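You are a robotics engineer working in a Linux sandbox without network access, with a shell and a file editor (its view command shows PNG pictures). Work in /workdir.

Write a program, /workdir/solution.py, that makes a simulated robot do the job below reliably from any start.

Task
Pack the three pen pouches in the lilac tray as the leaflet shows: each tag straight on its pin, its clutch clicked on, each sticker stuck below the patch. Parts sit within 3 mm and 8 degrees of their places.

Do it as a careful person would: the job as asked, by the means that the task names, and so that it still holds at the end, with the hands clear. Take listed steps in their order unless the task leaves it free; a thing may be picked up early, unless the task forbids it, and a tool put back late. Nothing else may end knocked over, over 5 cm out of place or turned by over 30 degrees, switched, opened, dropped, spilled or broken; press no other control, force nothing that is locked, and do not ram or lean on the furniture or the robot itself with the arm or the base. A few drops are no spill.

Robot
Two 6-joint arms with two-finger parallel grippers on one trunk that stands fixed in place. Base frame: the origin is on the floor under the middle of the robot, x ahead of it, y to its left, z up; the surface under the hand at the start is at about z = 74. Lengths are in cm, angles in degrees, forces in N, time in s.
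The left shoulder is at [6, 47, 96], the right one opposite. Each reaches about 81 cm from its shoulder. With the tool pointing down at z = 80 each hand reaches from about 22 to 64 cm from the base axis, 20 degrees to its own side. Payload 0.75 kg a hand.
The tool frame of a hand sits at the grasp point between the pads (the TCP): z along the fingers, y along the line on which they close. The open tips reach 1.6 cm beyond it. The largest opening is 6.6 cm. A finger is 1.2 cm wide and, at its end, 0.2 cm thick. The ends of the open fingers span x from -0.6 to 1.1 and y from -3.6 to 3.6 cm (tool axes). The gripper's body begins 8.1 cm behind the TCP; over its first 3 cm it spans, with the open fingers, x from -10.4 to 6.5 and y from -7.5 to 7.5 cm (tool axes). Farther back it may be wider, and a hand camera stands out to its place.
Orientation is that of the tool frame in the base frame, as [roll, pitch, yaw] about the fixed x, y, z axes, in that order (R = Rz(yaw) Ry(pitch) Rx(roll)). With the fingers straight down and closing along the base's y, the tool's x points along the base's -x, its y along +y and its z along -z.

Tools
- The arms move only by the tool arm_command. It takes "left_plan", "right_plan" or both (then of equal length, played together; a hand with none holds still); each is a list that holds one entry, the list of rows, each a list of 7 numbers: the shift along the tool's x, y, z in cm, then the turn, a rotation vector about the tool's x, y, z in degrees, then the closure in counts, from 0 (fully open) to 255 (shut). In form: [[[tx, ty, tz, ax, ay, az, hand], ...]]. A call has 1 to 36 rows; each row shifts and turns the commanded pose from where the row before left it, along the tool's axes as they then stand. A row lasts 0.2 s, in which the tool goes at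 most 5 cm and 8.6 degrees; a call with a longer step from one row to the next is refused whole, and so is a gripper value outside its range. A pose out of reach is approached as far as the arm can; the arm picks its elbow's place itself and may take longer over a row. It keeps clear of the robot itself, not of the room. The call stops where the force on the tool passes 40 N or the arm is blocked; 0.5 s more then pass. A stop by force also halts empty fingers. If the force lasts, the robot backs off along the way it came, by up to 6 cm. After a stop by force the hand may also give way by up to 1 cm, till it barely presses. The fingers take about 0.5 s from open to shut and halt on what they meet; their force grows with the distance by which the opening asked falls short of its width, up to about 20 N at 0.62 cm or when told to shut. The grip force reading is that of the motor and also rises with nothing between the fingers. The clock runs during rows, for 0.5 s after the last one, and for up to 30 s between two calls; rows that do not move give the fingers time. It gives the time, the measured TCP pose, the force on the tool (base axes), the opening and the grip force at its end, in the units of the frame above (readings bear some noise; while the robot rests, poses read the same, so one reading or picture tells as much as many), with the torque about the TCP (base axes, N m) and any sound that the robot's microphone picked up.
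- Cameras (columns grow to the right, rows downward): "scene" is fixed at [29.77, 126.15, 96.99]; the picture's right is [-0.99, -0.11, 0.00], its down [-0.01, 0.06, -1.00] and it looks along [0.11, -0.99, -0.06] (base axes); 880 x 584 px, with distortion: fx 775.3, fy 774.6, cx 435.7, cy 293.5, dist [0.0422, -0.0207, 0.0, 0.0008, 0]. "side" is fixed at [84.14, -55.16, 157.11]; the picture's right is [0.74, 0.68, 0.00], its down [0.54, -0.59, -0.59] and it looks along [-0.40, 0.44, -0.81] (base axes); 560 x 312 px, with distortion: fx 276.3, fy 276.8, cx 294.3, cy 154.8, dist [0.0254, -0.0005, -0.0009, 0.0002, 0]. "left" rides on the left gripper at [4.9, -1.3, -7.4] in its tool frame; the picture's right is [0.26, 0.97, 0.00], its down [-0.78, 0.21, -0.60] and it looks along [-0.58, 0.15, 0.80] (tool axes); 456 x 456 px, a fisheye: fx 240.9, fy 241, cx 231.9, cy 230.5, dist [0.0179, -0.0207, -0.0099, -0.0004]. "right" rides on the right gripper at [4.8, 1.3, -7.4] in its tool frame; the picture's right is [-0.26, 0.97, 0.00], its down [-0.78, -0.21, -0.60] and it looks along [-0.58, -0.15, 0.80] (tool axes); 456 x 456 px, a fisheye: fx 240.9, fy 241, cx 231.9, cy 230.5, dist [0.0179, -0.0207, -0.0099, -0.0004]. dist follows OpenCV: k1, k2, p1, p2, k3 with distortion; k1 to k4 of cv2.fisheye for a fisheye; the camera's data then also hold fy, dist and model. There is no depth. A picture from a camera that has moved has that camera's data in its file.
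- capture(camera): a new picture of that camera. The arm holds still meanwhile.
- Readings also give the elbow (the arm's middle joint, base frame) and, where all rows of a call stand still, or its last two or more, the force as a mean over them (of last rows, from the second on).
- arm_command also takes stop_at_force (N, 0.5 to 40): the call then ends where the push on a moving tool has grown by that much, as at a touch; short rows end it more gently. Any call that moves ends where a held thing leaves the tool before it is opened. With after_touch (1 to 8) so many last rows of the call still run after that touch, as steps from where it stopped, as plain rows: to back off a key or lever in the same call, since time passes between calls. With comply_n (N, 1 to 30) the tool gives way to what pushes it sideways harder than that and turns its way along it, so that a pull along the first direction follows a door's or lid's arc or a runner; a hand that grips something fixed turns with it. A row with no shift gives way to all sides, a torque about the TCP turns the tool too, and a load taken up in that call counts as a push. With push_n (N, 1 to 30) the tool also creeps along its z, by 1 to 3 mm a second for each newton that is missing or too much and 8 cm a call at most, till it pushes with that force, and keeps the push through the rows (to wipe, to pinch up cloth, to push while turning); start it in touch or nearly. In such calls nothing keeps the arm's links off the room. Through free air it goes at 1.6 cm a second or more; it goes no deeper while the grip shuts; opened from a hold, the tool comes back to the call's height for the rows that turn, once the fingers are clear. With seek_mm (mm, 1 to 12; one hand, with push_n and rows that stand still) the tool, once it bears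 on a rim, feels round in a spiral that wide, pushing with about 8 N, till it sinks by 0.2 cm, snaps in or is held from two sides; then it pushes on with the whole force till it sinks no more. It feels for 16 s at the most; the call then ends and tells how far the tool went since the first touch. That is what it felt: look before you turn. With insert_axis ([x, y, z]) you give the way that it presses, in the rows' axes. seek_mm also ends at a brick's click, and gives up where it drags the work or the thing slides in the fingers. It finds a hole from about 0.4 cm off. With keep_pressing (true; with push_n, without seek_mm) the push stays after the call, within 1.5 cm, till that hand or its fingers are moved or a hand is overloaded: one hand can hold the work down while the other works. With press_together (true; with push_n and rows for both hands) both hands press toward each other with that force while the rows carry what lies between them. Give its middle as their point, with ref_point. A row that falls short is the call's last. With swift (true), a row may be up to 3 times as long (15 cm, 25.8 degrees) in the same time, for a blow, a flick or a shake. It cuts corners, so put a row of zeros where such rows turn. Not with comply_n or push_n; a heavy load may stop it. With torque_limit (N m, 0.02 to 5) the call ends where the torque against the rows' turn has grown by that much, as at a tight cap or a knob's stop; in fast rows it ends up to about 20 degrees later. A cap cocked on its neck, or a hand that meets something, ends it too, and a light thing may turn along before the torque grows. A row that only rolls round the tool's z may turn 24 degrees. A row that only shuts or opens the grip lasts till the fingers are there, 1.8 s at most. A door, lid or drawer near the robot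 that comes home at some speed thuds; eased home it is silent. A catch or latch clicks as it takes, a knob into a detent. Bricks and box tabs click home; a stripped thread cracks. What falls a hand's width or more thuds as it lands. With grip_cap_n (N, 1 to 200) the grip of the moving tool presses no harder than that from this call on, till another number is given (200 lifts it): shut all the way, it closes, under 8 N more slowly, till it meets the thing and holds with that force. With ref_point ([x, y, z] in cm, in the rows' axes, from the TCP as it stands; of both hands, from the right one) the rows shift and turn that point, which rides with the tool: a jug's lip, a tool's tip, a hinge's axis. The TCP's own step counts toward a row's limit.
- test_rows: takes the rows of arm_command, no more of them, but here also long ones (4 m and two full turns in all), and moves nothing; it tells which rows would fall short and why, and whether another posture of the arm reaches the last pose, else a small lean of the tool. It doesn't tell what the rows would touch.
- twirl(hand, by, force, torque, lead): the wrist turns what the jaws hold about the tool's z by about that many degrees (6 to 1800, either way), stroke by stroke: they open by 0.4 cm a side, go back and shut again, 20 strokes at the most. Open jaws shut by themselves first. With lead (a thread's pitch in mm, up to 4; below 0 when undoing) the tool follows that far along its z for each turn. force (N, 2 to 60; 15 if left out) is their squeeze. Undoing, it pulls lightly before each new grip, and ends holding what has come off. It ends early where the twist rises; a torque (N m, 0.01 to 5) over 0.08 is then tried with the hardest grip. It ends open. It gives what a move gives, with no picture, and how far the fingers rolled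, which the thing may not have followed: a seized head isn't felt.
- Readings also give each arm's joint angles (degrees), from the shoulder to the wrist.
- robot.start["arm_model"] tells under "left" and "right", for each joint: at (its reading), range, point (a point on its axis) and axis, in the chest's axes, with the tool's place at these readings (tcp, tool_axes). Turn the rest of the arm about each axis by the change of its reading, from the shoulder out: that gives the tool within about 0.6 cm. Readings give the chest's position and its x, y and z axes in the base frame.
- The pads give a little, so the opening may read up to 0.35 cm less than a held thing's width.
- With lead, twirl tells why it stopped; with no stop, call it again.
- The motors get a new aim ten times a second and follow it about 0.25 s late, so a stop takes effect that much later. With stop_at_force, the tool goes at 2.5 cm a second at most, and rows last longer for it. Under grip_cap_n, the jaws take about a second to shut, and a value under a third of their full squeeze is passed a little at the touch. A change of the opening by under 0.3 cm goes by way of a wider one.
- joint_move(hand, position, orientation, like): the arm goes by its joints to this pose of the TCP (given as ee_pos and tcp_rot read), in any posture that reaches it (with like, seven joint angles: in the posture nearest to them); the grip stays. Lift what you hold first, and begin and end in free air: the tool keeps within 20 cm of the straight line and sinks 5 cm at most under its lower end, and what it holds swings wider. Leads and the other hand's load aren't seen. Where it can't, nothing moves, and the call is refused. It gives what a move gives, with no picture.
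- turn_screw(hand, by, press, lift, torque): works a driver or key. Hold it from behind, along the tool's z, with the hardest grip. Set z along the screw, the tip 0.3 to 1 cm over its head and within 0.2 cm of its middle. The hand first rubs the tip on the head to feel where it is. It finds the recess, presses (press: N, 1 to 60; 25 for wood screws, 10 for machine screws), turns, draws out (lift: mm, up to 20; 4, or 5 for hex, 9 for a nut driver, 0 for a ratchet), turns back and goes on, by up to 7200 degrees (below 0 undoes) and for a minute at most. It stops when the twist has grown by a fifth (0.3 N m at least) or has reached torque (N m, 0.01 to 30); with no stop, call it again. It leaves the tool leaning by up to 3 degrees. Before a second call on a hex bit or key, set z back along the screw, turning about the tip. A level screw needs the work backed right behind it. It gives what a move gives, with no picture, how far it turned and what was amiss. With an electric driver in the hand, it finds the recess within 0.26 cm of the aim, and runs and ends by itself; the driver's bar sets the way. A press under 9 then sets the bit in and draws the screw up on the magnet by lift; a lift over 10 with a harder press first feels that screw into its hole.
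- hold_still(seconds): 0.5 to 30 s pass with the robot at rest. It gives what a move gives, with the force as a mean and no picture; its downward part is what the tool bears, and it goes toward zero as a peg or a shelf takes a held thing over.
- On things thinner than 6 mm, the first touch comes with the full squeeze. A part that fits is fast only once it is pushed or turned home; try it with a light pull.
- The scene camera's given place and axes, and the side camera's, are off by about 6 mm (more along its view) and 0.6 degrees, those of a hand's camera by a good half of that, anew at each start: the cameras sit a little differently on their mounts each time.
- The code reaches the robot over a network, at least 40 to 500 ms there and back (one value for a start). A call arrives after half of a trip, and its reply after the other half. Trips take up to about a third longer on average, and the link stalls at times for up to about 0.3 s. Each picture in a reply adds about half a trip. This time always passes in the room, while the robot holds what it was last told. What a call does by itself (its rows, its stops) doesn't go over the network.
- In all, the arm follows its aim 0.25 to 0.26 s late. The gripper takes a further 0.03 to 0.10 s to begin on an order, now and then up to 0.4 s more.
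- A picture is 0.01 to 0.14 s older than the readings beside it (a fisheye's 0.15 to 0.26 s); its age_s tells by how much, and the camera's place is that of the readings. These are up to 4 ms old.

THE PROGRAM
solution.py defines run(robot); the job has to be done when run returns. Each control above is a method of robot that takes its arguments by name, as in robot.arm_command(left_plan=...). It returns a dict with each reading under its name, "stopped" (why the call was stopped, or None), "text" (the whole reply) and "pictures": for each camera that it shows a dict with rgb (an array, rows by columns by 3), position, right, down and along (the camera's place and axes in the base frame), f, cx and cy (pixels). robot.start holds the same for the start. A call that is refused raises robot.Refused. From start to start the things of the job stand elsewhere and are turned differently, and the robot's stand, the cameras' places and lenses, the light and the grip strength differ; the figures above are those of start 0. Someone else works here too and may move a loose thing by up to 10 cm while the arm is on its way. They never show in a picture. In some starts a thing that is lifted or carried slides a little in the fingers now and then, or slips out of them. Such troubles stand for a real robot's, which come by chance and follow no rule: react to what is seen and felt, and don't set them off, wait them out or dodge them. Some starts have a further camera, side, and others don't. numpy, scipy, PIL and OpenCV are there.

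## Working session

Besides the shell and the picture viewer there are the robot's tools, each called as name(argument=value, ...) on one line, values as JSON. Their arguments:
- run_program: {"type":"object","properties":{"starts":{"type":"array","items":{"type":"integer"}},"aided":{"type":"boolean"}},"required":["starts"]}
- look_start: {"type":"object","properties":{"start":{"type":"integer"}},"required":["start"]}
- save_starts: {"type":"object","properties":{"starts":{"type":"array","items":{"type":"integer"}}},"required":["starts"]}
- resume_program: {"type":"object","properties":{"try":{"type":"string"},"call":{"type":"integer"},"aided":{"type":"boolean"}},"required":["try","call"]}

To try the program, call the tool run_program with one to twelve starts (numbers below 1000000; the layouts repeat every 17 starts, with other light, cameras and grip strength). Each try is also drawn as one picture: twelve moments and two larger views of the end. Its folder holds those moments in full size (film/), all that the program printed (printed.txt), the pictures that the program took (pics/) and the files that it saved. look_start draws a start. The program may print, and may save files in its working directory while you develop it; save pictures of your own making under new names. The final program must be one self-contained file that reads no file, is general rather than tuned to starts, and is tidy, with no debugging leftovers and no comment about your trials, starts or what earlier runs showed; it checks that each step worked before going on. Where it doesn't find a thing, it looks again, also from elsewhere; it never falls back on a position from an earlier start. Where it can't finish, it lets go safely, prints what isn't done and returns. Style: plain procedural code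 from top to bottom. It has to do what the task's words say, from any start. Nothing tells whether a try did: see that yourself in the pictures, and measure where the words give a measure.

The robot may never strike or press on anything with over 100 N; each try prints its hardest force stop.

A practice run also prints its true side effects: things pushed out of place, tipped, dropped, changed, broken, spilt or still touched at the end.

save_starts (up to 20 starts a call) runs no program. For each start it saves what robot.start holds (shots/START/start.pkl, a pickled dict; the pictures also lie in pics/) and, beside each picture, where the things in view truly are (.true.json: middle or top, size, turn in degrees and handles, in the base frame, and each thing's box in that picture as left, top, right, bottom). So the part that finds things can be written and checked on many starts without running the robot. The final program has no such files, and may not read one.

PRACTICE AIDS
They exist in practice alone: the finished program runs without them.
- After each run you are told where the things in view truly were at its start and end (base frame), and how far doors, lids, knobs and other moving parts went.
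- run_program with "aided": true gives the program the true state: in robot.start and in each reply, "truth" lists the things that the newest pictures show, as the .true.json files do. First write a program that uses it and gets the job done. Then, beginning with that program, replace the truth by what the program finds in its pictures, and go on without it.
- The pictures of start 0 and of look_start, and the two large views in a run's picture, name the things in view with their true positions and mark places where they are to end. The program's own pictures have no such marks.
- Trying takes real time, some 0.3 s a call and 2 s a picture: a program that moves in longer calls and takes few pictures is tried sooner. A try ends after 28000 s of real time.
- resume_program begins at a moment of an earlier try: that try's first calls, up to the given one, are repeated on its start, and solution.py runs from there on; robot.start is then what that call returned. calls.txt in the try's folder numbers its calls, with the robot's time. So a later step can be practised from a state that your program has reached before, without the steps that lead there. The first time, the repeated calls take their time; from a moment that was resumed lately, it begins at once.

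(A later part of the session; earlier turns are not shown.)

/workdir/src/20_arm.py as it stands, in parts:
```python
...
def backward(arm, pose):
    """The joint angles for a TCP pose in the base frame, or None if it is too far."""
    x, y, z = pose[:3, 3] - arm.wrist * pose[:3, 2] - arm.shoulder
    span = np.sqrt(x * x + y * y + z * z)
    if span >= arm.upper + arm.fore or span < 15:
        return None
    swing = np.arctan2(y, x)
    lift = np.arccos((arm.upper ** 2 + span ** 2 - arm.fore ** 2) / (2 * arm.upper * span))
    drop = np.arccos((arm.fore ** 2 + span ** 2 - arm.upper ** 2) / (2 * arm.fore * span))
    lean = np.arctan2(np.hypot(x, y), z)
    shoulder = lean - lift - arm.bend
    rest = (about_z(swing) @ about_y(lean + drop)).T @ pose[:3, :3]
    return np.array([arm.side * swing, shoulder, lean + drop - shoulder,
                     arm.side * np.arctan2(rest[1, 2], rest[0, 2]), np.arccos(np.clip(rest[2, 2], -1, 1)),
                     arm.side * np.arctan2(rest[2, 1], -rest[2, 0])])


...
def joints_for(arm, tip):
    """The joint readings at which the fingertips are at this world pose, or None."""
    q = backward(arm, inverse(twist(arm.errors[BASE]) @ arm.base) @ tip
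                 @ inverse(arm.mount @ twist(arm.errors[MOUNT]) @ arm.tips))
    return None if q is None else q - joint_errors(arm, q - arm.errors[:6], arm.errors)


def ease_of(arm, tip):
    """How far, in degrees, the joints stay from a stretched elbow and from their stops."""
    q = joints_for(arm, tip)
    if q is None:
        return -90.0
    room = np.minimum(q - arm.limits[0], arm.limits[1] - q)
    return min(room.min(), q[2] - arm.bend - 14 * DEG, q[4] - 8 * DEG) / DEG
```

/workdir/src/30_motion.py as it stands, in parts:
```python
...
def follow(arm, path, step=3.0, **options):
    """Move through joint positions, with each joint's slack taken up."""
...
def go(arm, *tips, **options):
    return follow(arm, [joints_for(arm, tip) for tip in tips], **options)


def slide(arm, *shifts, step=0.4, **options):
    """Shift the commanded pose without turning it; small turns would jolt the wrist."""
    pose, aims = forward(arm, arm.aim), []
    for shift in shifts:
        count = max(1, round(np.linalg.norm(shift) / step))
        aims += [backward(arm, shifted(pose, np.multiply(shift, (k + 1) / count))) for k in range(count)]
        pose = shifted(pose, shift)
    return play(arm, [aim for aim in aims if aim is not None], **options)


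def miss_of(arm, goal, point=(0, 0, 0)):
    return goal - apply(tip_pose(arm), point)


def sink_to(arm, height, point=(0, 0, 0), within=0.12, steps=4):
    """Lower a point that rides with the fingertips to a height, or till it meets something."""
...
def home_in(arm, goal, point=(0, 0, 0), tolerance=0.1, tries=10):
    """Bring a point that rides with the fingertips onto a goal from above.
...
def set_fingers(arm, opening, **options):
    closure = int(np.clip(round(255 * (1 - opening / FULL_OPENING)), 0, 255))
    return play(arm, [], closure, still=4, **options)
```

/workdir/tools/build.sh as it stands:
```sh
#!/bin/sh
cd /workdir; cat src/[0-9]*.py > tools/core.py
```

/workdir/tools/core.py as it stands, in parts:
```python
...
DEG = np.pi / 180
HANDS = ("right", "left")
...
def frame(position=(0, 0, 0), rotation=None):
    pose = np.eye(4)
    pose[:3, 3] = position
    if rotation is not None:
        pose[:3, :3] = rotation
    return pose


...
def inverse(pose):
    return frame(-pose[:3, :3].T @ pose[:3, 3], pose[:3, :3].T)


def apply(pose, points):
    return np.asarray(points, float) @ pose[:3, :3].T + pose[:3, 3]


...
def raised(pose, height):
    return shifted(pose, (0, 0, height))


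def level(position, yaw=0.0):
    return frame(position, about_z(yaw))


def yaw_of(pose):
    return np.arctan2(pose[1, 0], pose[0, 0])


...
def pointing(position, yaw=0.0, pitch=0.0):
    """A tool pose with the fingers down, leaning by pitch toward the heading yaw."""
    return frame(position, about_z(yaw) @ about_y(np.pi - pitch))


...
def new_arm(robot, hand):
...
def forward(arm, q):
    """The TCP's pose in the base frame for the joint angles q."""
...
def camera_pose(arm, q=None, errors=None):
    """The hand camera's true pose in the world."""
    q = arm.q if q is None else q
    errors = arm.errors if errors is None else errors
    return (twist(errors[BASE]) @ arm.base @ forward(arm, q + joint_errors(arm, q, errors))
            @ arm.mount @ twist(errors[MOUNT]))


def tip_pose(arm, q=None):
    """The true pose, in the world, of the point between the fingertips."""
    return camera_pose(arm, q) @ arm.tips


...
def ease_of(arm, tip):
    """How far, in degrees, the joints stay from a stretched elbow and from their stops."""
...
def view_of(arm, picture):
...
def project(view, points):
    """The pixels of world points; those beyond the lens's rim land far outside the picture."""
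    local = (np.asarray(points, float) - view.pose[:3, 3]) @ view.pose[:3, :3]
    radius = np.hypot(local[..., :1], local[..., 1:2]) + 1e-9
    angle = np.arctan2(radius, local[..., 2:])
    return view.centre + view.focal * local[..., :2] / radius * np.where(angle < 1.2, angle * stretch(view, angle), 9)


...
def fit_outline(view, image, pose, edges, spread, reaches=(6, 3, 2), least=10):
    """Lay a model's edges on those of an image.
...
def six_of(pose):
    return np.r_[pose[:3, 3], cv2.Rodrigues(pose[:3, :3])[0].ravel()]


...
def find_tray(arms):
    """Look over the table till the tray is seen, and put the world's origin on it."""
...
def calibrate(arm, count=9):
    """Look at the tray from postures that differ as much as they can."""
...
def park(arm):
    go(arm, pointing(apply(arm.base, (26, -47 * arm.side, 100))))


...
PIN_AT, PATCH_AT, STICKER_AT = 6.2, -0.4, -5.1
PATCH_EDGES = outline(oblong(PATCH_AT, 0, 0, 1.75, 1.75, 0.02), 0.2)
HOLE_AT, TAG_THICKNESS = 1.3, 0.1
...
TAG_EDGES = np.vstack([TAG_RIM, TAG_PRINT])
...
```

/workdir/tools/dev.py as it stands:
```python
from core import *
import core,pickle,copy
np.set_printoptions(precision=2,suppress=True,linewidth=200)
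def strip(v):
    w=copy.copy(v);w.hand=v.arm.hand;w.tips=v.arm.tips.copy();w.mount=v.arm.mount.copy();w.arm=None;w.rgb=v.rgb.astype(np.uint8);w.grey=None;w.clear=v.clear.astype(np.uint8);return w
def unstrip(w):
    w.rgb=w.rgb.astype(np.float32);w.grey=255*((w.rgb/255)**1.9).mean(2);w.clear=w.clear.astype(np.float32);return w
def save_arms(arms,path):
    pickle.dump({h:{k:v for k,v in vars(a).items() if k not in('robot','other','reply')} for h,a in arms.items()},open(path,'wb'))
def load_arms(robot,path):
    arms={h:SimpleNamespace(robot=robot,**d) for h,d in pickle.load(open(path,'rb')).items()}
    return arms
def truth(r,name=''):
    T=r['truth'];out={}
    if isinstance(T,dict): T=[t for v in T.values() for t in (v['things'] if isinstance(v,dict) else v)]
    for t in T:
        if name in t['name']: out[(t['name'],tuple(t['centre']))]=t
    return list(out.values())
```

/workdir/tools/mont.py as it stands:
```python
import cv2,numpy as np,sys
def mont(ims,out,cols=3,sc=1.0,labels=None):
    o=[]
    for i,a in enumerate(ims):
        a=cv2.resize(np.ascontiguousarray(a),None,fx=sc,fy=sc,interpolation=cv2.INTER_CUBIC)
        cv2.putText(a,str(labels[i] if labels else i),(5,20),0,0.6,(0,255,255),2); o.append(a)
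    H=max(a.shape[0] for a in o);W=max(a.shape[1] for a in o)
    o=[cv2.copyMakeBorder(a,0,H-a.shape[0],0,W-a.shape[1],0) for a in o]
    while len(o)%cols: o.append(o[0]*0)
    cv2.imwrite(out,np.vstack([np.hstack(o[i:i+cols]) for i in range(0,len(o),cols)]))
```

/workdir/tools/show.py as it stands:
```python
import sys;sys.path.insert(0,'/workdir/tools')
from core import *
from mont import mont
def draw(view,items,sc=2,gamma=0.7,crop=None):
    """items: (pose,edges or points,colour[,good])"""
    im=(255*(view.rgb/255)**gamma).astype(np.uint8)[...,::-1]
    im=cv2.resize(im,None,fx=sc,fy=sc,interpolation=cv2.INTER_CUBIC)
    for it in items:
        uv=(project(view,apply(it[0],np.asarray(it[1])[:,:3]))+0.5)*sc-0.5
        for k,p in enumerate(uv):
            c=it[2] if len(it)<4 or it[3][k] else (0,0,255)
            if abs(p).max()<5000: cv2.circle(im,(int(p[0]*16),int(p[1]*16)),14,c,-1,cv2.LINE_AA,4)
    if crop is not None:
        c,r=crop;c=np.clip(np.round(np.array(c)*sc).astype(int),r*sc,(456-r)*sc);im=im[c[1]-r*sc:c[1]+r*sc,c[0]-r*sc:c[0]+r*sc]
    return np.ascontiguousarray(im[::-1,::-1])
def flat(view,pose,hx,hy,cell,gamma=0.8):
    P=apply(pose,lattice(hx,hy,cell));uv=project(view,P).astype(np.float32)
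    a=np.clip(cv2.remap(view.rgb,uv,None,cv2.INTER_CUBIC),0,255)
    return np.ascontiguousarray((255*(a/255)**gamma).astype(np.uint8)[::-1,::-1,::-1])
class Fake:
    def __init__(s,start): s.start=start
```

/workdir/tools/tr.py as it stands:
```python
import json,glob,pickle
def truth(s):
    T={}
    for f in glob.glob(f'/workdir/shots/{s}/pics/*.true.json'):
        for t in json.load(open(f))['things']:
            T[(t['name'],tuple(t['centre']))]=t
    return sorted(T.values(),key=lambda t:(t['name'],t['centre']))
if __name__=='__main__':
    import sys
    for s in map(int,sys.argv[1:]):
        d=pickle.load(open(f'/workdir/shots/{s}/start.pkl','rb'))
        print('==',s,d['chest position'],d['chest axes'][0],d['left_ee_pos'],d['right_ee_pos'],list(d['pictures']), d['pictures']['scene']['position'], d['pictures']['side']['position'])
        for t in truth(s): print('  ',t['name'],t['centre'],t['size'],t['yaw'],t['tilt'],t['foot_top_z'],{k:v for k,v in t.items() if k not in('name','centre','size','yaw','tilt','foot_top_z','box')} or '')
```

View /workdir/start0/pics/000_side.png

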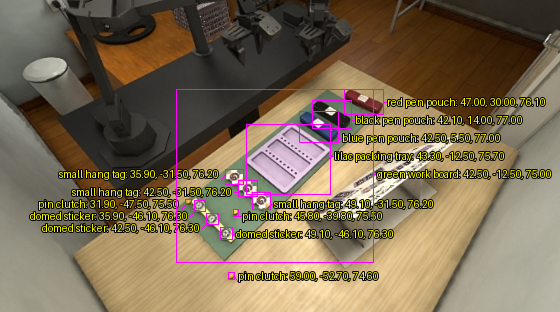

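View /workdir/start0/pics/000_scene.png

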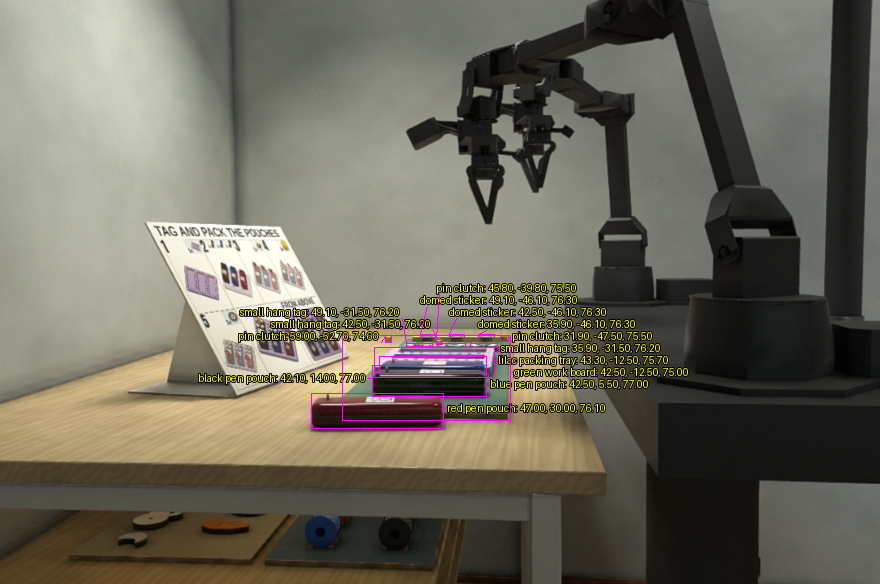

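```bash
cd /workdir; python3 tools/tr.py 0; ls runs; ls runs/011_start0; tail -5 runs/011_start0/calls.txt; cat tools/t3.py; ls shots/0
```

```text
== 0 [0.01, -0.0, 95.99] [1.0, 0.0, 0.0] [33.36, 11.73, 101.57] [26.87, -10.71, 107.3] ['scene', 'right', 'left', 'side'] [ 29.77 126.15  96.99] [ 84.14 -55.16 157.11]
   black pen pouch [42.1, 14.0, 77.0] [5.2, 16.5, 4.2] -88.0 0 [74.9, 79.0] 
   blue pen pouch [42.5, 5.5, 77.0] [5.2, 16.5, 4.2] -91.0 0 [74.9, 79.0] 
   domed sticker [35.9, -46.1, 76.3] [3.4, 3.4, 0.3] -90.0 0 [76.1, 76.4] 
   domed sticker [42.5, -46.1, 76.3] [3.4, 3.4, 0.3] -90.0 0 [76.1, 76.4] 
   domed sticker [49.1, -46.1, 76.3] [3.4, 3.4, 0.3] -90.0 0 [76.1, 76.4] 
   green work board [42.5, -12.5, 75.0] [78.0, 24.0, 2.1] -90.0 0 [74.0, 76.1] 
   lilac packing tray [43.3, -12.5, 75.7] [24.6, 19.6, 1.6] -90.0 0 [74.9, 76.5] 
   pin clutch [31.9, -47.5, 75.5] [1.5, 1.5, 1.3] 128.0 0 [74.9, 76.2] 
   pin clutch [45.8, -39.8, 75.5] [1.5, 1.5, 1.3] 151.0 0 [74.9, 76.2] 
   pin clutch [59.0, -52.7, 74.6] [1.5, 1.5, 1.3] -105.0 0 [74.0, 75.3] 
   red pen pouch [47.0, 30.0, 76.1] [5.2, 16.5, 4.2] -83.0 0 [74.0, 78.1] 
   small hang tag [35.9, -31.5, 76.2] [4.8, 5.4, 0.1] -87.0 0 [76.1, 76.2] 
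   small hang tag [42.5, -31.5, 76.2] [4.8, 5.4, 0.1] -94.0 0 [76.1, 76.2] 
   small hang tag [49.1, -31.5, 76.2] [4.8, 5.4, 0.1] -88.0 0 [76.1, 76.2] 
002_start0
003_start0
004_start5
004_start7
005_start7
006_start7
007_start7
008_start7
009_start7
010_start0
010_start5
011_start0
012_start7
013_start7
014_start7
arms.pkl
calls.txt
film
film.png
log.pkl
pics
printed.txt
solution.py
163 302.2 s capture
164 304.4 s arm_command
165 304.6 s capture
166 307.3 s arm_command
167 310.8 s arm_command
from show import *; from dev import *
o=[];lab=[]
L=pickle.load(open(f'runs/011_start0/log.pkl','rb'))
for k,(n,v,p) in enumerate(L):
    if n=='leaflet': continue
    v=unstrip(v);T=level(p)
    if n=='clutch':
        for it in range(2): E=clutch_edges(v,T);f=fit_outline(v,yellowness(v),T,E,[.5,.5,.1,0,0,0],(6,3,2));T=f.pose
    else:
        E=TAG_EDGES if n=='tag' else STICKER_EDGES
        f=fit_outline(v,v.grey,T,E,[.5,.5,.5,.1,.1,.1*(n=='tag')],(8,4,2,2))
    print(k,n,(f.pose[:3,3]-p)*10,six_of(f.pose)[3:]/DEG,round(f.share,2),np.sqrt(np.diag(f.covariance))*[10,10,10,57,57,57])
    if k in(0,3,4,9,10,13,19,22): o.append(draw(v,[(f.pose,E,(0,255,0),f.good)],3,0.7,(project(v,p),75)));lab.append(k)
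mont(o,'v/a.png',4,1,lab)
pics
start.pkl
```

```bash
cd /workdir; cat runs/011_start0/solution.py; sh tools/build.sh
cat > solution.py <<'E'
import sys;sys.path.insert(0,'/workdir/tools')
from dev import *
def run(robot):
    arms={h:new_arm(robot,h) for h in HANDS}
    park(arms['left'])
    print(find_tray(arms))
    for h in HANDS:
        a=arms[h];print(h,calibrate(a),len(a.sightings),a.fingers_seen);print(a.errors[:9]/DEG,a.errors[9:12],a.errors[15:18])
        print(np.array([six_of(camera_pose(a,q)@s)*[10,10,10,57,57,57] for q,s,w in a.sightings]).std(0))
        park(a)
    print(inverse(arms['right'].base)[:3,3])
    save_arms(arms,'arms.pkl')
E
```

```text
import sys;sys.path.insert(0,'/workdir/tools')
from dev import *
def run(robot):
    arms=load_arms(robot,'/workdir/runs/010_start0/arms3.pkl');a=arms['right'];log=[]
    c=np.array([43.3,-12.5,76.5])
    def shot(name,G,info=None):
        if ease_of(a,G)<2: print('skip',name);return
        go(a,raised(tip_pose(a),2),raised(G,2),G);log.append((name,strip(look(a)),info))
    for name,p in(('tag',(35.9,-31.5,76.2)),('tag',(42.5,-31.5,76.2)),('sticker',(42.5,-46.1,76.4)),('sticker',(35.9,-46.1,76.4)),('clutch',(45.8,-39.8,76.2))):
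        p=np.array(p)-c
        for yaw,pitch,d in((0,-25,1),(50,-20,1),(-50,-10,1),(0,0,1),(0,30,1.5)):
            shot(name,raised(pointing(p,yaw*DEG,pitch*DEG),d),p)
    go(a,raised(tip_pose(a),8))
    for x,y,z,pitch,yaw in((20,-12,6,30,0),(22,-13,6,35,15),(22,-10,5,30,10)):
        shot('leaflet',pointing((x,y,z),yaw*DEG,pitch*DEG))
    go(a,pointing((5,-15,14),0,20*DEG));park(a)
    pickle.dump(log,open('log.pkl','wb'));save_arms(arms,'arms.pkl')
```

run_program(starts=[0], aided=true)

```text
start 0: the program crashed; ended at 19 s after 9 calls; force stops 0; side effects: none; picture: runs/015_start0/film.png
truly, at the start (base frame, cm): black pen pouch middle [42.1, 14.0, 77.0], turned -88.0 degrees; small hang tag middle [35.9, -31.5, 76.2], turned -87.0 degrees; domed sticker middle [35.9, -46.1, 76.3], turned -90.0 degrees; blue pen pouch middle [42.5, 5.5, 77.0], turned -91.0 degrees; small hang tag middle [42.5, -31.5, 76.2], turned -94.0 degrees; domed sticker middle [42.5, -46.1, 76.3], turned -90.0 degrees; red pen pouch middle [47.0, 30.0, 76.1], turned -83.0 degrees; small hang tag middle [49.1, -31.5, 76.2], turned -88.0 degrees; domed sticker middle [49.1, -46.1, 76.3], turned -90.0 degrees; pin clutch middle [45.8, -39.8, 75.5], turned 151.0 degrees; pin clutch middle [31.9, -47.5, 75.5], turned 128.0 degrees; pin clutch middle [59.0, -52.7, 74.6], turned -105.0 degrees; lilac packing tray middle [43.3, -12.5, 75.7], turned -90.0 degrees; green work board middle [42.5, -12.5, 75.0], turned -90.0 degrees
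truly, at the end (base frame, cm): black pen pouch middle [42.1, 14.0, 77.0], turned -88.0 degrees; small hang tag middle [35.9, -31.5, 76.2], turned -87.0 degrees; domed sticker middle [35.9, -46.1, 76.3], turned -90.0 degrees; blue pen pouch middle [42.5, 5.5, 77.0], turned -91.0 degrees; small hang tag middle [42.5, -31.5, 76.2], turned -94.0 degrees; domed sticker middle [42.5, -46.1, 76.3], turned -90.0 degrees; red pen pouch middle [47.0, 30.0, 76.1], turned -83.0 degrees; small hang tag middle [49.1, -31.5, 76.2], turned -88.0 degrees; domed sticker middle [49.1, -46.1, 76.3], turned -90.0 degrees; pin clutch middle [45.8, -39.8, 75.5], turned 151.0 degrees; pin clutch middle [31.9, -47.5, 75.5], turned 128.0 degrees; pin clutch middle [59.0, -52.7, 74.6], turned -105.0 degrees; green work board middle [42.5, -12.5, 75.0], turned -90.0 degrees; lilac packing tray middle [43.3, -12.5, 75.7], turned -90.0 degrees; blue work board middle [53.0, -12.5, 53.1], turned -90.0 degrees; tagging leaflet middle [76.0, -7.2, 87.3], turned -101.0 degrees
True
Traceback (most recent call last):
  File "solution.py", line 8, in run
    a=arms[h];print(h,calibrate(a),len(a.sightings),a.fingers_seen);print(a.errors[:9]/DEG,a.errors[9:12],a.errors[15:18])
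                      ~~~~~~~~~^^^
  File "/workdir/tools/core.py", line 633, in calibrate
    go(arm, choices[pick][0])
    ~~^^^^^^^^^^^^^^^^^^^^^^^
  File "/workdir/tools/core.py", line 275, in go
    return follow(arm, [joints_for(arm, tip) for tip in tips], **options)
  File "/workdir/tools/core.py", line 266, in follow
    lead = np.where(q - before > 0, arm.slack[1], arm.slack[0])
                    ~~^~~~~~~~
TypeError: unsupported operand type(s) for -: 'NoneType' and 'float'
```

```bash
cd /workdir; cat runs/015_start0/calls.txt; ls runs/015_start0/pics; python3 - <<'E'
import sys;sys.path.insert(0,'tools')
from mont import mont
import cv2,glob
fs=sorted(glob.glob('runs/015_start0/pics/*right.png'))
mont([cv2.imread(f)[::-1,::-1].copy() for f in fs],'v/a.png',4,0.7,[f[-13:] for f in fs])
E
```

```text
1 4.2 s arm_command
2 6.7 s arm_command
3 6.8 s capture
4 9.0 s arm_command
5 9.2 s capture
6 14.0 s arm_command
7 14.2 s capture
8 18.6 s arm_command
9 18.8 s capture
000_left.json
000_left.png
000_right.json
000_right.png
000_scene.json
000_scene.png
000_side.json
000_side.png
004_right.json
004_right.png
006_right.json
006_right.png
009_right.json
009_right.png
011_right.json
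011_right.png
```

View /workdir/v/a.png

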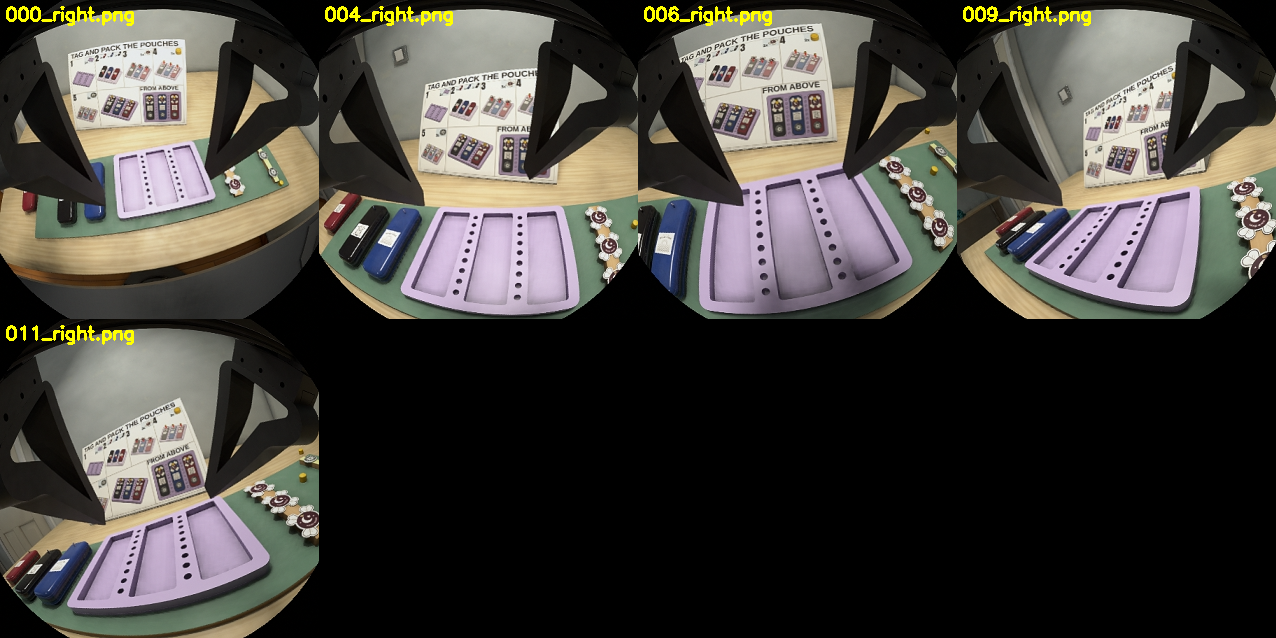

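```bash
cd /workdir; python3 - <<'E'
import re
p='src/20_arm.py';s=open(p).read()
s=s.replace('''    """The joint angles for a TCP pose in the base frame, or None if it is too far."""
    x, y, z = pose[:3, 3] - arm.wrist * pose[:3, 2] - arm.shoulder
    span = np.sqrt(x * x + y * y + z * z)
    if span >= arm.upper + arm.fore or span < 15:
        return None
''','''    """The joint angles for a TCP pose in the base frame, or for the nearest one within reach."""
    x, y, z = pose[:3, 3] - arm.wrist * pose[:3, 2] - arm.shoulder
    span = np.clip(np.sqrt(x * x + y * y + z * z), 5, arm.upper + arm.fore - 0.01)
''')
s=s.replace('''fingertips are at this world pose, or None."""''','''fingertips are at this world pose."""''')
s=s.replace("return None if q is None else q - joint_errors","return q - joint_errors")
s=s.replace('''    if q is None:
        return -90.0
''','')
open(p,'w').write(s)
p='src/30_motion.py';s=open(p).read()
s=s.replace("[aim for aim in aims if aim is not None]","aims")
open(p,'w').write(s)
p='src/50_tray.py';s=open(p).read()
s=s.replace("go(arm, choices[pick][0])","follow(arm, [choices[pick][1]])")
open(p,'w').write(s)
E
sh tools/build.sh
```

```text
(no output)
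```

run_program(starts=[0], aided=true)

```text
start 0: the program ran to its end; ended at 93 s after 41 calls; force stops 0; side effects: none; picture: runs/016_start0/film.png
truly, at the start (base frame, cm): black pen pouch middle [42.1, 14.0, 77.0], turned -88.0 degrees; small hang tag middle [35.9, -31.5, 76.2], turned -87.0 degrees; domed sticker middle [35.9, -46.1, 76.3], turned -90.0 degrees; blue pen pouch middle [42.5, 5.5, 77.0], turned -91.0 degrees; small hang tag middle [42.5, -31.5, 76.2], turned -94.0 degrees; domed sticker middle [42.5, -46.1, 76.3], turned -90.0 degrees; red pen pouch middle [47.0, 30.0, 76.1], turned -83.0 degrees; small hang tag middle [49.1, -31.5, 76.2], turned -88.0 degrees; domed sticker middle [49.1, -46.1, 76.3], turned -90.0 degrees; pin clutch middle [45.8, -39.8, 75.5], turned 151.0 degrees; pin clutch middle [31.9, -47.5, 75.5], turned 128.0 degrees; pin clutch middle [59.0, -52.7, 74.6], turned -105.0 degrees; lilac packing tray middle [43.3, -12.5, 75.7], turned -90.0 degrees; green work board middle [42.5, -12.5, 75.0], turned -90.0 degrees
truly, at the end (base frame, cm): black pen pouch middle [42.1, 14.0, 77.0], turned -88.0 degrees; small hang tag middle [35.9, -31.5, 76.2], turned -87.0 degrees; domed sticker middle [35.9, -46.1, 76.3], turned -90.0 degrees; blue pen pouch middle [42.5, 5.5, 77.0], turned -91.0 degrees; small hang tag middle [42.5, -31.5, 76.2], turned -94.0 degrees; domed sticker middle [42.5, -46.1, 76.3], turned -90.0 degrees; red pen pouch middle [47.0, 30.0, 76.1], turned -83.0 degrees; small hang tag middle [49.1, -31.5, 76.2], turned -88.0 degrees; domed sticker middle [49.1, -46.1, 76.3], turned -90.0 degrees; pin clutch middle [45.8, -39.8, 75.5], turned 151.0 degrees; pin clutch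 middle [31.9, -47.5, 75.5], turned 128.0 degrees; pin clutch middle [59.0, -52.7, 74.6], turned -105.0 degrees; green work board middle [42.5, -12.5, 75.0], turned -90.0 degrees; lilac packing tray middle [43.3, -12.5, 75.7], turned -90.0 degrees
True
right True 9 True
[-0.21  0.16 -0.89  1.   -3.43 -3.38 -0.05 -0.24 -0.48] [ 0.03  0.11 -0.07] [-1.44 -2.48 -0.17]
[0.33 0.12 0.19 0.06 0.07 0.06]
left True 9 True
[ 0.25 -0.02 -0.06 -1.36  1.9   1.89 -0.09 -0.08 -0.16] [0.01 0.12 1.25] [ 0.74 -2.39 -0.12]
[0.17 0.17 0.15 0.05 0.05 0.05]
[ 43.62 -14.73  76.5 ]
```

```bash
cd /workdir; cat tools/tr.py; python3 -c "
import json;print(json.dumps(json.load(open('shots/0/pics/000_side.true.json')))[:900])"
cat >> tools/dev.py <<'E'
C0=np.array([43.3,-12.5,76.5])
class Lab:
    def __init__(s,robot,path,c=C0):
        s.robot=robot;s.arms=load_arms(robot,path);s.log=[];s.c=np.array(c)
    def shot(s,a,name,*names,info=None):
        r=s.robot.capture(camera=a.hand);v=view_of(a,r['pictures'][a.hand]);T=[]
        for n in names:
            for t in truth(r,n):
                T.append(t);print('   T',t['name'],np.array(t['centre'])-s.c,{k:t[k] for k in t if k not in('name','centre','box','size')})
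        s.log.append((name,strip(v),dict(info=info,truth=truth(r) if 'truth' in r else None)));return v
    def say(s,a,name):
        T=tip_pose(a);r=a.reply
        extra=[l for l in r['text'].split('\n') if not l.startswith(('left_','right_','chest','time_s'))]
        print(name,'tip',T[:3,3],'lead',(forward(a,a.aim)-forward(a,a.q))[:3,3],'F',a.force,'open',a.opening,'ff',r[a.hand+'_finger_force'],r['stopped'],extra)
    def end(s):
        pickle.dump(s.log,open('log.pkl','wb'));save_arms(s.arms,'arms.pkl')
E
cat > solution.py <<'E'
import sys;sys.path.insert(0,'/workdir/tools')
from dev import *
def run(robot):
    L=Lab(robot,'/workdir/runs/016_start0/arms.pkl');a=L.arms['right']
    P=level((-0.8,18,1.6),-1*DEG)
    G=P@pointing((0,0,-1.5),0,30*DEG)
    print(ease_of(a,G))
    go(a,pointing((0,0,14),0,25*DEG),raised(G,8),raised(G,3));L.say(a,'above')
    print(home_in(a,G[:3,3]+(0,0,2.2),tolerance=0.15));L.say(a,'homed');L.shot(a,'over pouch')
    sink_to(a,G[2,3]);L.say(a,'down');L.shot(a,'at pouch','blue pen')
    set_fingers(a,0);L.say(a,'shut');L.shot(a,'shut','blue pen')
    held=inverse(tip_pose(a))@P
    slide(a,(0,0,5),step=1);L.say(a,'lifted');L.shot(a,'lifted','blue pen')
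    H=level((0,0,1.9))@inverse(held)
    go(a,raised(H,6),raised(H,3.5));L.say(a,'over pocket')
    print(home_in(a,H[:3,3]+(0,0,1.9),tolerance=0.07));L.say(a,'homed');L.shot(a,'over pocket','blue pen')
    for k in range(7):
        slide(a,(0,0,-0.4));L.say(a,'lower')
    L.shot(a,'in pocket','blue pen','tray')
    set_fingers(a,6.6);L.say(a,'open');L.shot(a,'open','blue pen','tray')
    slide(a,(0,0,5),step=1);L.shot(a,'after','blue pen','tray')
    L.end()
E
```

```text
import json,glob,pickle
def truth(s):
    T={}
    for f in glob.glob(f'/workdir/shots/{s}/pics/*.true.json'):
        for t in json.load(open(f))['things']:
            T[(t['name'],tuple(t['centre']))]=t
    return sorted(T.values(),key=lambda t:(t['name'],t['centre']))
if __name__=='__main__':
    import sys
    for s in map(int,sys.argv[1:]):
        d=pickle.load(open(f'/workdir/shots/{s}/start.pkl','rb'))
        print('==',s,d['chest position'],d['chest axes'][0],d['left_ee_pos'],d['right_ee_pos'],list(d['pictures']), d['pictures']['scene']['position'], d['pictures']['side']['position'])
        for t in truth(s): print('  ',t['name'],t['centre'],t['size'],t['yaw'],t['tilt'],t['foot_top_z'],{k:v for k,v in t.items() if k not in('name','centre','size','yaw','tilt','foot_top_z','box')} or '')
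{"time_s": 0.0, "things": [{"name": "black pen pouch", "centre": [42.1, 14.0, 77.0], "size": [5.2, 16.5, 4.2], "yaw": -88.0, "tilt": 0, "foot_top_z": [74.9, 79.0], "box": [312, 100, 351, 128]}, {"name": "small hang tag", "centre": [35.9, -31.5, 76.2], "size": [4.8, 5.4, 0.1], "yaw": -87.0, "tilt": 0, "foot_top_z": [76.1, 76.2], "box": [225, 169, 243, 184]}, {"name": "domed sticker", "centre": [35.9, -46.1, 76.3], "size": [3.4, 3.4, 0.3], "yaw": -90.0, "tilt": 0, "foot_top_z": [76.1, 76.4], "box": [194, 200, 205, 211]}, {"name": "blue pen pouch", "centre": [42.5, 5.5, 77.0], "size": [5.2, 16.5, 4.2], "yaw": -91.0, "tilt": 0, "foot_top_z": [74.9, 79.0], "box": [299, 111, 338, 142]}, {"name": "small hang tag", "centre": [42.5, -31.5, 76.2], "size": [4.8, 5.4, 0.1], "yaw": -94.0, "tilt": 0, "foot_top_z": [76.1, 76.2], "box": [238, 180, 257, 196]}, {"name": "domed sticker", "centre": [42.5, -
```

resume_program(try="016_start0", call=41, aided=true)

```text
start 0: the program ran to its end; ended at 140 s after 28 calls; force stops 0; side effects: none; picture: runs/017_start0/film.png
truly, at the start (base frame, cm): black pen pouch middle [42.1, 14.0, 77.0], turned -88.0 degrees; small hang tag middle [35.9, -31.5, 76.2], turned -87.0 degrees; domed sticker middle [35.9, -46.1, 76.3], turned -90.0 degrees; blue pen pouch middle [42.5, 5.5, 77.0], turned -91.0 degrees; small hang tag middle [42.5, -31.5, 76.2], turned -94.0 degrees; domed sticker middle [42.5, -46.1, 76.3], turned -90.0 degrees; red pen pouch middle [47.0, 30.0, 76.1], turned -83.0 degrees; small hang tag middle [49.1, -31.5, 76.2], turned -88.0 degrees; domed sticker middle [49.1, -46.1, 76.3], turned -90.0 degrees; pin clutch middle [45.8, -39.8, 75.5], turned 151.0 degrees; pin clutch middle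 [31.9, -47.5, 75.5], turned 128.0 degrees; pin clutch middle [59.0, -52.7, 74.6], turned -105.0 degrees; lilac packing tray middle [43.3, -12.5, 75.7], turned -90.0 degrees; green work board middle [42.5, -12.5, 75.0], turned -90.0 degrees
truly, at the end (base frame, cm): black pen pouch middle [42.1, 14.0, 77.0], turned -89.0 degrees; small hang tag middle [35.9, -31.5, 76.2], turned -87.0 degrees; domed sticker middle [35.9, -46.1, 76.3], turned -90.0 degrees; blue pen pouch middle [43.5, -12.4, 77.4], turned -90.0 degrees; small hang tag middle [42.5, -31.5, 76.2], turned -94.0 degrees; domed sticker middle [42.5, -46.1, 76.3], turned -90.0 degrees; red pen pouch middle [47.0, 30.0, 76.1], turned -83.0 degrees; small hang tag middle [49.1, -31.5, 76.2], turned -88.0 degrees; domed sticker middle [49.1, -46.1, 76.3], turned -90.0 degrees; pin clutch middle [45.8, -39.8, 75.5], turned 151.0 degrees; pin clutch middle [31.9, -47.5, 75.5], turned 129.0 degrees; pin clutch middle [59.0, -52.7, 74.6], turned -105.0 degrees; lilac packing tray middle [43.3, -12.5, 75.7], turned -90.0 degrees; green work board middle [42.5, -12.5, 75.0], turned -90.0 degrees; blue work board middle [53.0, -12.5, 53.1], turned -90.0 degrees; tagging leaflet middle [76.0, -7.2, 87.3], turned -101.0 degrees
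1.41 -6.2 ] open 5.11 ff 19.7 None ["right joints allow a turn about the tool's z of: [100.0, -240.0]"]
   T blue pen pouch [-1.1 17.2  3. ] {'yaw': -91.0, 'tilt': 2, 'foot_top_z': [77.2, 81.8]}
over pocket tip [-0.12 -0.82  3.88] lead [ 0.06 -0.37 -0.43] F [0.28 0.57 3.14] open 5.11 ff 19.7 None ["right joints allow a turn about the tool's z of: [90.0, -260.0]"]
True
homed tip [0.01 0.   2.5 ] lead [ 0.23 -0.37 -0.36] F [-1.95 -1.68  3.38] open 5.11 ff 19.7 None ["right joints allow a turn about the tool's z of: [90.0, -260.0]"]
   T blue pen pouch [0.1 0.  2.9] {'yaw': -90.0, 'tilt': 1, 'foot_top_z': [77.2, 81.5]}
lower tip [ 0.01 -0.01  2.09] lead [ 0.22 -0.36 -0.35] F [-1.77 -1.44  3.33] open 5.11 ff 20.0 None ["right joints allow a turn about the tool's z of: [90.0, -260.0]"]
lower tip [0.03 0.01 1.78] lead [ 0.19 -0.38 -0.45] F [-0.29  0.4   3.3 ] open 5.11 ff 20.0 None ["right joints allow a turn about the tool's z of: [90.0, -260.0]"]
lower tip [0.05 0.03 1.4 ] lead [ 0.16 -0.39 -0.47] F [-0.5   0.16  3.23] open 5.11 ff 20.3 None ["right joints allow a turn about the tool's z of: [90.0, -260.0]"]
lower tip [ 0.05 -0.01  1.  ] lead [ 0.15 -0.36 -0.48] F [-0.8  -0.04  3.57] open 5.11 ff 19.7 None ["right joints allow a turn about the tool's z of: [80.0, -260.0]"]
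lower tip [0.05 0.   0.62] lead [ 0.14 -0.37 -0.51] F [-0.58 -0.28  3.26] open 5.11 ff 20.3 None ["right joints allow a turn about the tool's z of: [80.0, -260.0]"]
lower tip [0.11 0.   0.52] lead [ 0.08 -0.37 -0.81] F [-3.92 -3.45  7.57] open 5.11 ff 19.9 None ["right joints allow a turn about the tool's z of: [80.0, -260.0]"]
lower tip [0.15 0.03 0.5 ] lead [ 0.04 -0.4  -1.2 ] F [-8.01 -6.65 14.82] open 5.11 ff 20.2 None ["right joints allow a turn about the tool's z of: [80.0, -260.0]"]
   T blue pen pouch [0.2 0.  0.9] {'yaw': -90.0, 'tilt': 0, 'foot_top_z': [75.3, 79.5]}
   T lilac packing tray [ 0.   0.  -0.8] {'yaw': -90.0, 'tilt': 0, 'foot_top_z': [74.9, 76.5]}
open tip [ 0.16 -0.11  0.3 ] lead [ 0.02 -0.26 -1.  ] F [-7.57 -8.28 11.71] open 6.52 ff 0.1 None ["right joints allow a turn about the tool's z of: [80.0, -260.0]"]
   T blue pen pouch [0.2 0.1 0.9] {'yaw': -90.0, 'tilt': 0, 'foot_top_z': [75.3, 79.4]}
   T lilac packing tray [ 0.   0.  -0.8] {'yaw': -90.0, 'tilt': 0, 'foot_top_z': [74.9, 76.5]}
   T blue pen pouch [0.2 0.1 0.9] {'yaw': -90.0, 'tilt': 0, 'foot_top_z': [75.3, 79.4]}
   T lilac packing tray [ 0.   0.  -0.8] {'yaw': -90.0, 'tilt': 0, 'foot_top_z': [74.9, 76.5]}
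```

```bash
cd /workdir; cut -c1-150 runs/017_start0/printed.txt | head -20; cat > tools/lg.py <<'E'
from show import *; from dev import *
import sys
run=sys.argv[1];idx=[int(x) for x in sys.argv[2].split(',')] if len(sys.argv)>2 and sys.argv[2]!='all' else None
r=int(sys.argv[3]) if len(sys.argv)>3 else 228
L=pickle.load(open(f'runs/{run}/log.pkl','rb'));o=[];lab=[]
for k,(n,v,p) in enumerate(L):
    if idx and k not in idx: continue
    v=unstrip(v);c=project(v,(v.pose@v.tips)[:3,3]) if r<228 else (228,228)
    o.append(cv2.resize(draw(v,[],3,0.7,(c,r)),(420,420),interpolation=cv2.INTER_AREA));lab.append(f'{k} {n}')
mont(o,'v/a.png',3 if len(o)<=6 else 4,1 if len(o)<=8 else .8,lab)
E
python3 tools/lg.py 017_start0
```

```text
0.6310473474498278
above tip [-1.27 18.47  2.74] lead [ 0.18 -0.49 -0.54] F [0.19 1.87 2.89] open 6.6 ff 0.0 None ["right joints allow a turn about the tool's z of: [100
True
homed tip [-0.77 18.04  2.42] lead [ 0.2  -0.35 -0.4 ] F [-0.53 -0.37  3.34] open 6.6 ff 0.1 None ["right joints allow a turn about the tool's z of: [
down tip [-0.78 17.96  0.19] lead [ 0.19 -0.26 -0.42] F [-2.6  -4.77  3.84] open 6.6 ff 0.1 None ["right joints allow a turn about the tool's z of: [1
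   T blue pen pouch [-0.8 18.   0.5] {'yaw': -91.0, 'tilt': 0, 'foot_top_z': [74.9, 79.0]}
shut tip [-0.77 17.96  0.19] lead [ 0.18 -0.26 -0.42] F [-1.1  -1.12  3.24] open 5.11 ff 20.6 None ["right joints allow a turn about the tool's z of: 
   T blue pen pouch [-0.8 17.9  0.5] {'yaw': -91.0, 'tilt': 0, 'foot_top_z': [74.9, 79.1]}
lifted tip [-1.05 17.29  2.66] lead [0.49 0.32 2.08] F [ 0.12  1.41 -6.2 ] open 5.11 ff 19.7 None ["right joints allow a turn about the tool's z of: [
   T blue pen pouch [-1.1 17.2  3. ] {'yaw': -91.0, 'tilt': 2, 'foot_top_z': [77.2, 81.8]}
over pocket tip [-0.12 -0.82  3.88] lead [ 0.06 -0.37 -0.43] F [0.28 0.57 3.14] open 5.11 ff 19.7 None ["right joints allow a turn about the tool's z 
True
homed tip [0.01 0.   2.5 ] lead [ 0.23 -0.37 -0.36] F [-1.95 -1.68  3.38] open 5.11 ff 19.7 None ["right joints allow a turn about the tool's z of: [9
   T blue pen pouch [0.1 0.  2.9] {'yaw': -90.0, 'tilt': 1, 'foot_top_z': [77.2, 81.5]}
lower tip [ 0.01 -0.01  2.09] lead [ 0.22 -0.36 -0.35] F [-1.77 -1.44  3.33] open 5.11 ff 20.0 None ["right joints allow a turn about the tool's z of:
lower tip [0.03 0.01 1.78] lead [ 0.19 -0.38 -0.45] F [-0.29  0.4   3.3 ] open 5.11 ff 20.0 None ["right joints allow a turn about the tool's z of: [9
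lower tip [0.05 0.03 1.4 ] lead [ 0.16 -0.39 -0.47] F [-0.5   0.16  3.23] open 5.11 ff 20.3 None ["right joints allow a turn about the tool's z of: [9
lower tip [ 0.05 -0.01  1.  ] lead [ 0.15 -0.36 -0.48] F [-0.8  -0.04  3.57] open 5.11 ff 19.7 None ["right joints allow a turn about the tool's z of:
lower tip [0.05 0.   0.62] lead [ 0.14 -0.37 -0.51] F [-0.58 -0.28  3.26] open 5.11 ff 20.3 None ["right joints allow a turn about the tool's z of: [8
lower tip [0.11 0.   0.52] lead [ 0.08 -0.37 -0.81] F [-3.92 -3.45  7.57] open 5.11 ff 19.9 None ["right joints allow a turn about the tool's z of: [8
```

View /workdir/v/a.png

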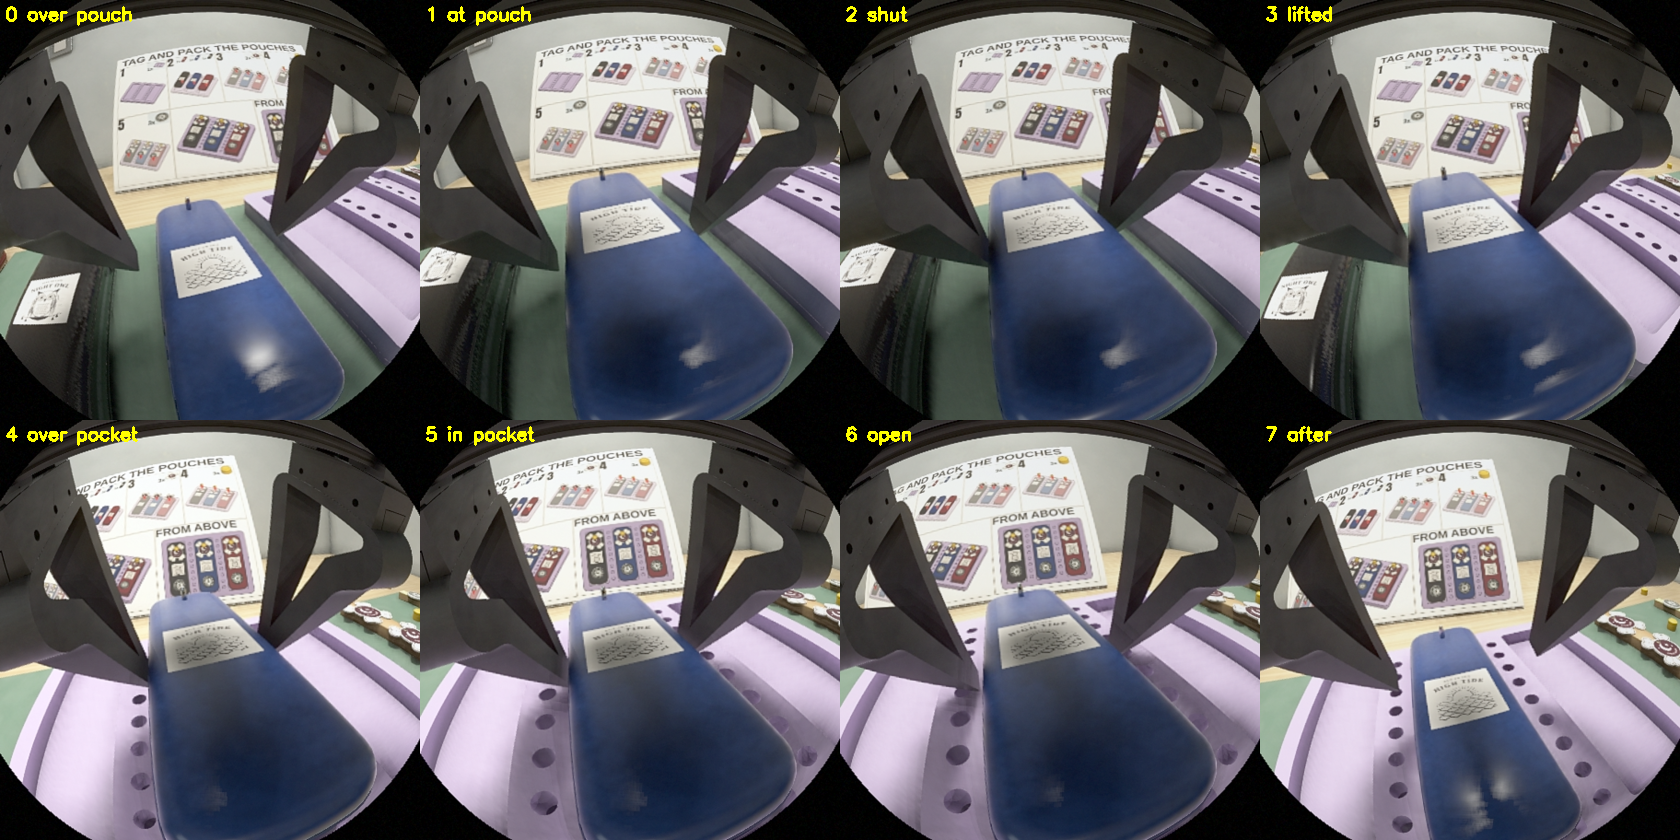

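```bash
cd /workdir
tail -2 runs/017_start0/calls.txt
python3 - <<'E'
p='tools/dev.py';s=open(p).read()
s=s.replace("('left_','right_','chest','time_s')","('left','right','chest','time_s')").replace("'lead',(forward(a,a.aim)-forward(a,a.q))[:3,3],","'lead',(a.aim-a.q)/DEG,")
open(p,'w').write(s)
p='src/30_motion.py';s=open(p).read()
s=s.replace('''def slide(arm''','''def rise(arm, height, step=1.0, **options):
    """Lift the fingertips straight up; the joints' slack is taken up first."""
    tip = tip_pose(arm)
    return go(arm, raised(tip, 0.05), *(raised(tip, height * k / 3) for k in (1, 2, 3)), step=step, **options)


def slide(arm''')
open(p,'w').write(s)
E
sh tools/build.sh
cat > solution.py <<'E'
import sys;sys.path.insert(0,'/workdir/tools')
from dev import *
def run(robot):
    L=Lab(robot,'/workdir/runs/017_start0/arms.pkl');a=L.arms['right']
    rise(a,3);L.say(a,'rise')
    for x,p in((3,0),(5,-10),(6,15)):
        go(a,pointing((x,0,4.5),0,p*DEG));v=L.shot(a,'pouch')
        f=fit_outline(v,v.grey,level((0.2,0.1,2)),PATCH_EDGES,[.3,.3,.3,.01,.01,.03]);print('patch',six_of(f.pose)*[1,1,1,57,57,57],f.share)
    P=level(f.pose[:3,3]*[1,1,0]+(0,0,2),yaw_of(f.pose))
    T=level((-0.8,-19,-0.3),-4*DEG)
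    G=T@pointing((0,0,-0.35),0,0)
    go(a,raised(tip_pose(a),3),raised(G,8),raised(G,3));set_fingers(a,5.4);v=L.shot(a,'over tag')
    f=fit_outline(v,v.grey,T,TAG_EDGES,[.5,.5,.2,.02,.02,.1],(8,4,2,2));print('tag',six_of(f.pose)*[1,1,1,57,57,57],f.share)
    T=level(f.pose[:3,3],yaw_of(f.pose));G=T@pointing((0,0,-0.35),0,0)
    print(home_in(a,G[:3,3]+(0,0,0.8),tolerance=0.1));L.say(a,'homed')
    sink_to(a,G[2,3]);L.say(a,'down');L.shot(a,'at tag')
    set_fingers(a,0);L.say(a,'shut');v=L.shot(a,'shut','tag')
    held=inverse(tip_pose(a))@T
    rise(a,3);L.say(a,'lifted');v=L.shot(a,'lifted','tag')
    f=fit_outline(v,v.grey,tip_pose(a)@held,TAG_EDGES,[.5,.5,.3,.1,.1,.1],(8,4,2,2));print('held',six_of(f.pose)*[1,1,1,57,57,57],f.share,six_of(inverse(tip_pose(a)@held)@f.pose)*[1,1,1,57,57,57])
    held=inverse(tip_pose(a))@f.pose
    H=P@frame((PIN_AT-HOLE_AT,0,0.1))@inverse(held);hole=apply(held,(HOLE_AT,0,0));pin=apply(P,(PIN_AT,0,0))
    go(a,raised(tip_pose(a),4),raised(H,6),raised(H,3));L.say(a,'over pin')
    print(home_in(a,pin+(0,0,1.5),hole,tolerance=0.05));L.say(a,'homed');print(miss_of(a,pin,hole));L.shot(a,'over pin','tag')
    for k in range(4):
        slide(a,(0,0,-0.3));L.say(a,'lower');print(miss_of(a,pin,hole))
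        if k in(1,3): L.shot(a,'lower','tag')
    set_fingers(a,5);L.say(a,'open');L.shot(a,'open','tag')
    rise(a,3);L.say(a,'lifted');L.shot(a,'after','blue pen','tag')
    L.end()
E
```

```text
68 139.8 s arm_command
69 139.9 s capture
```

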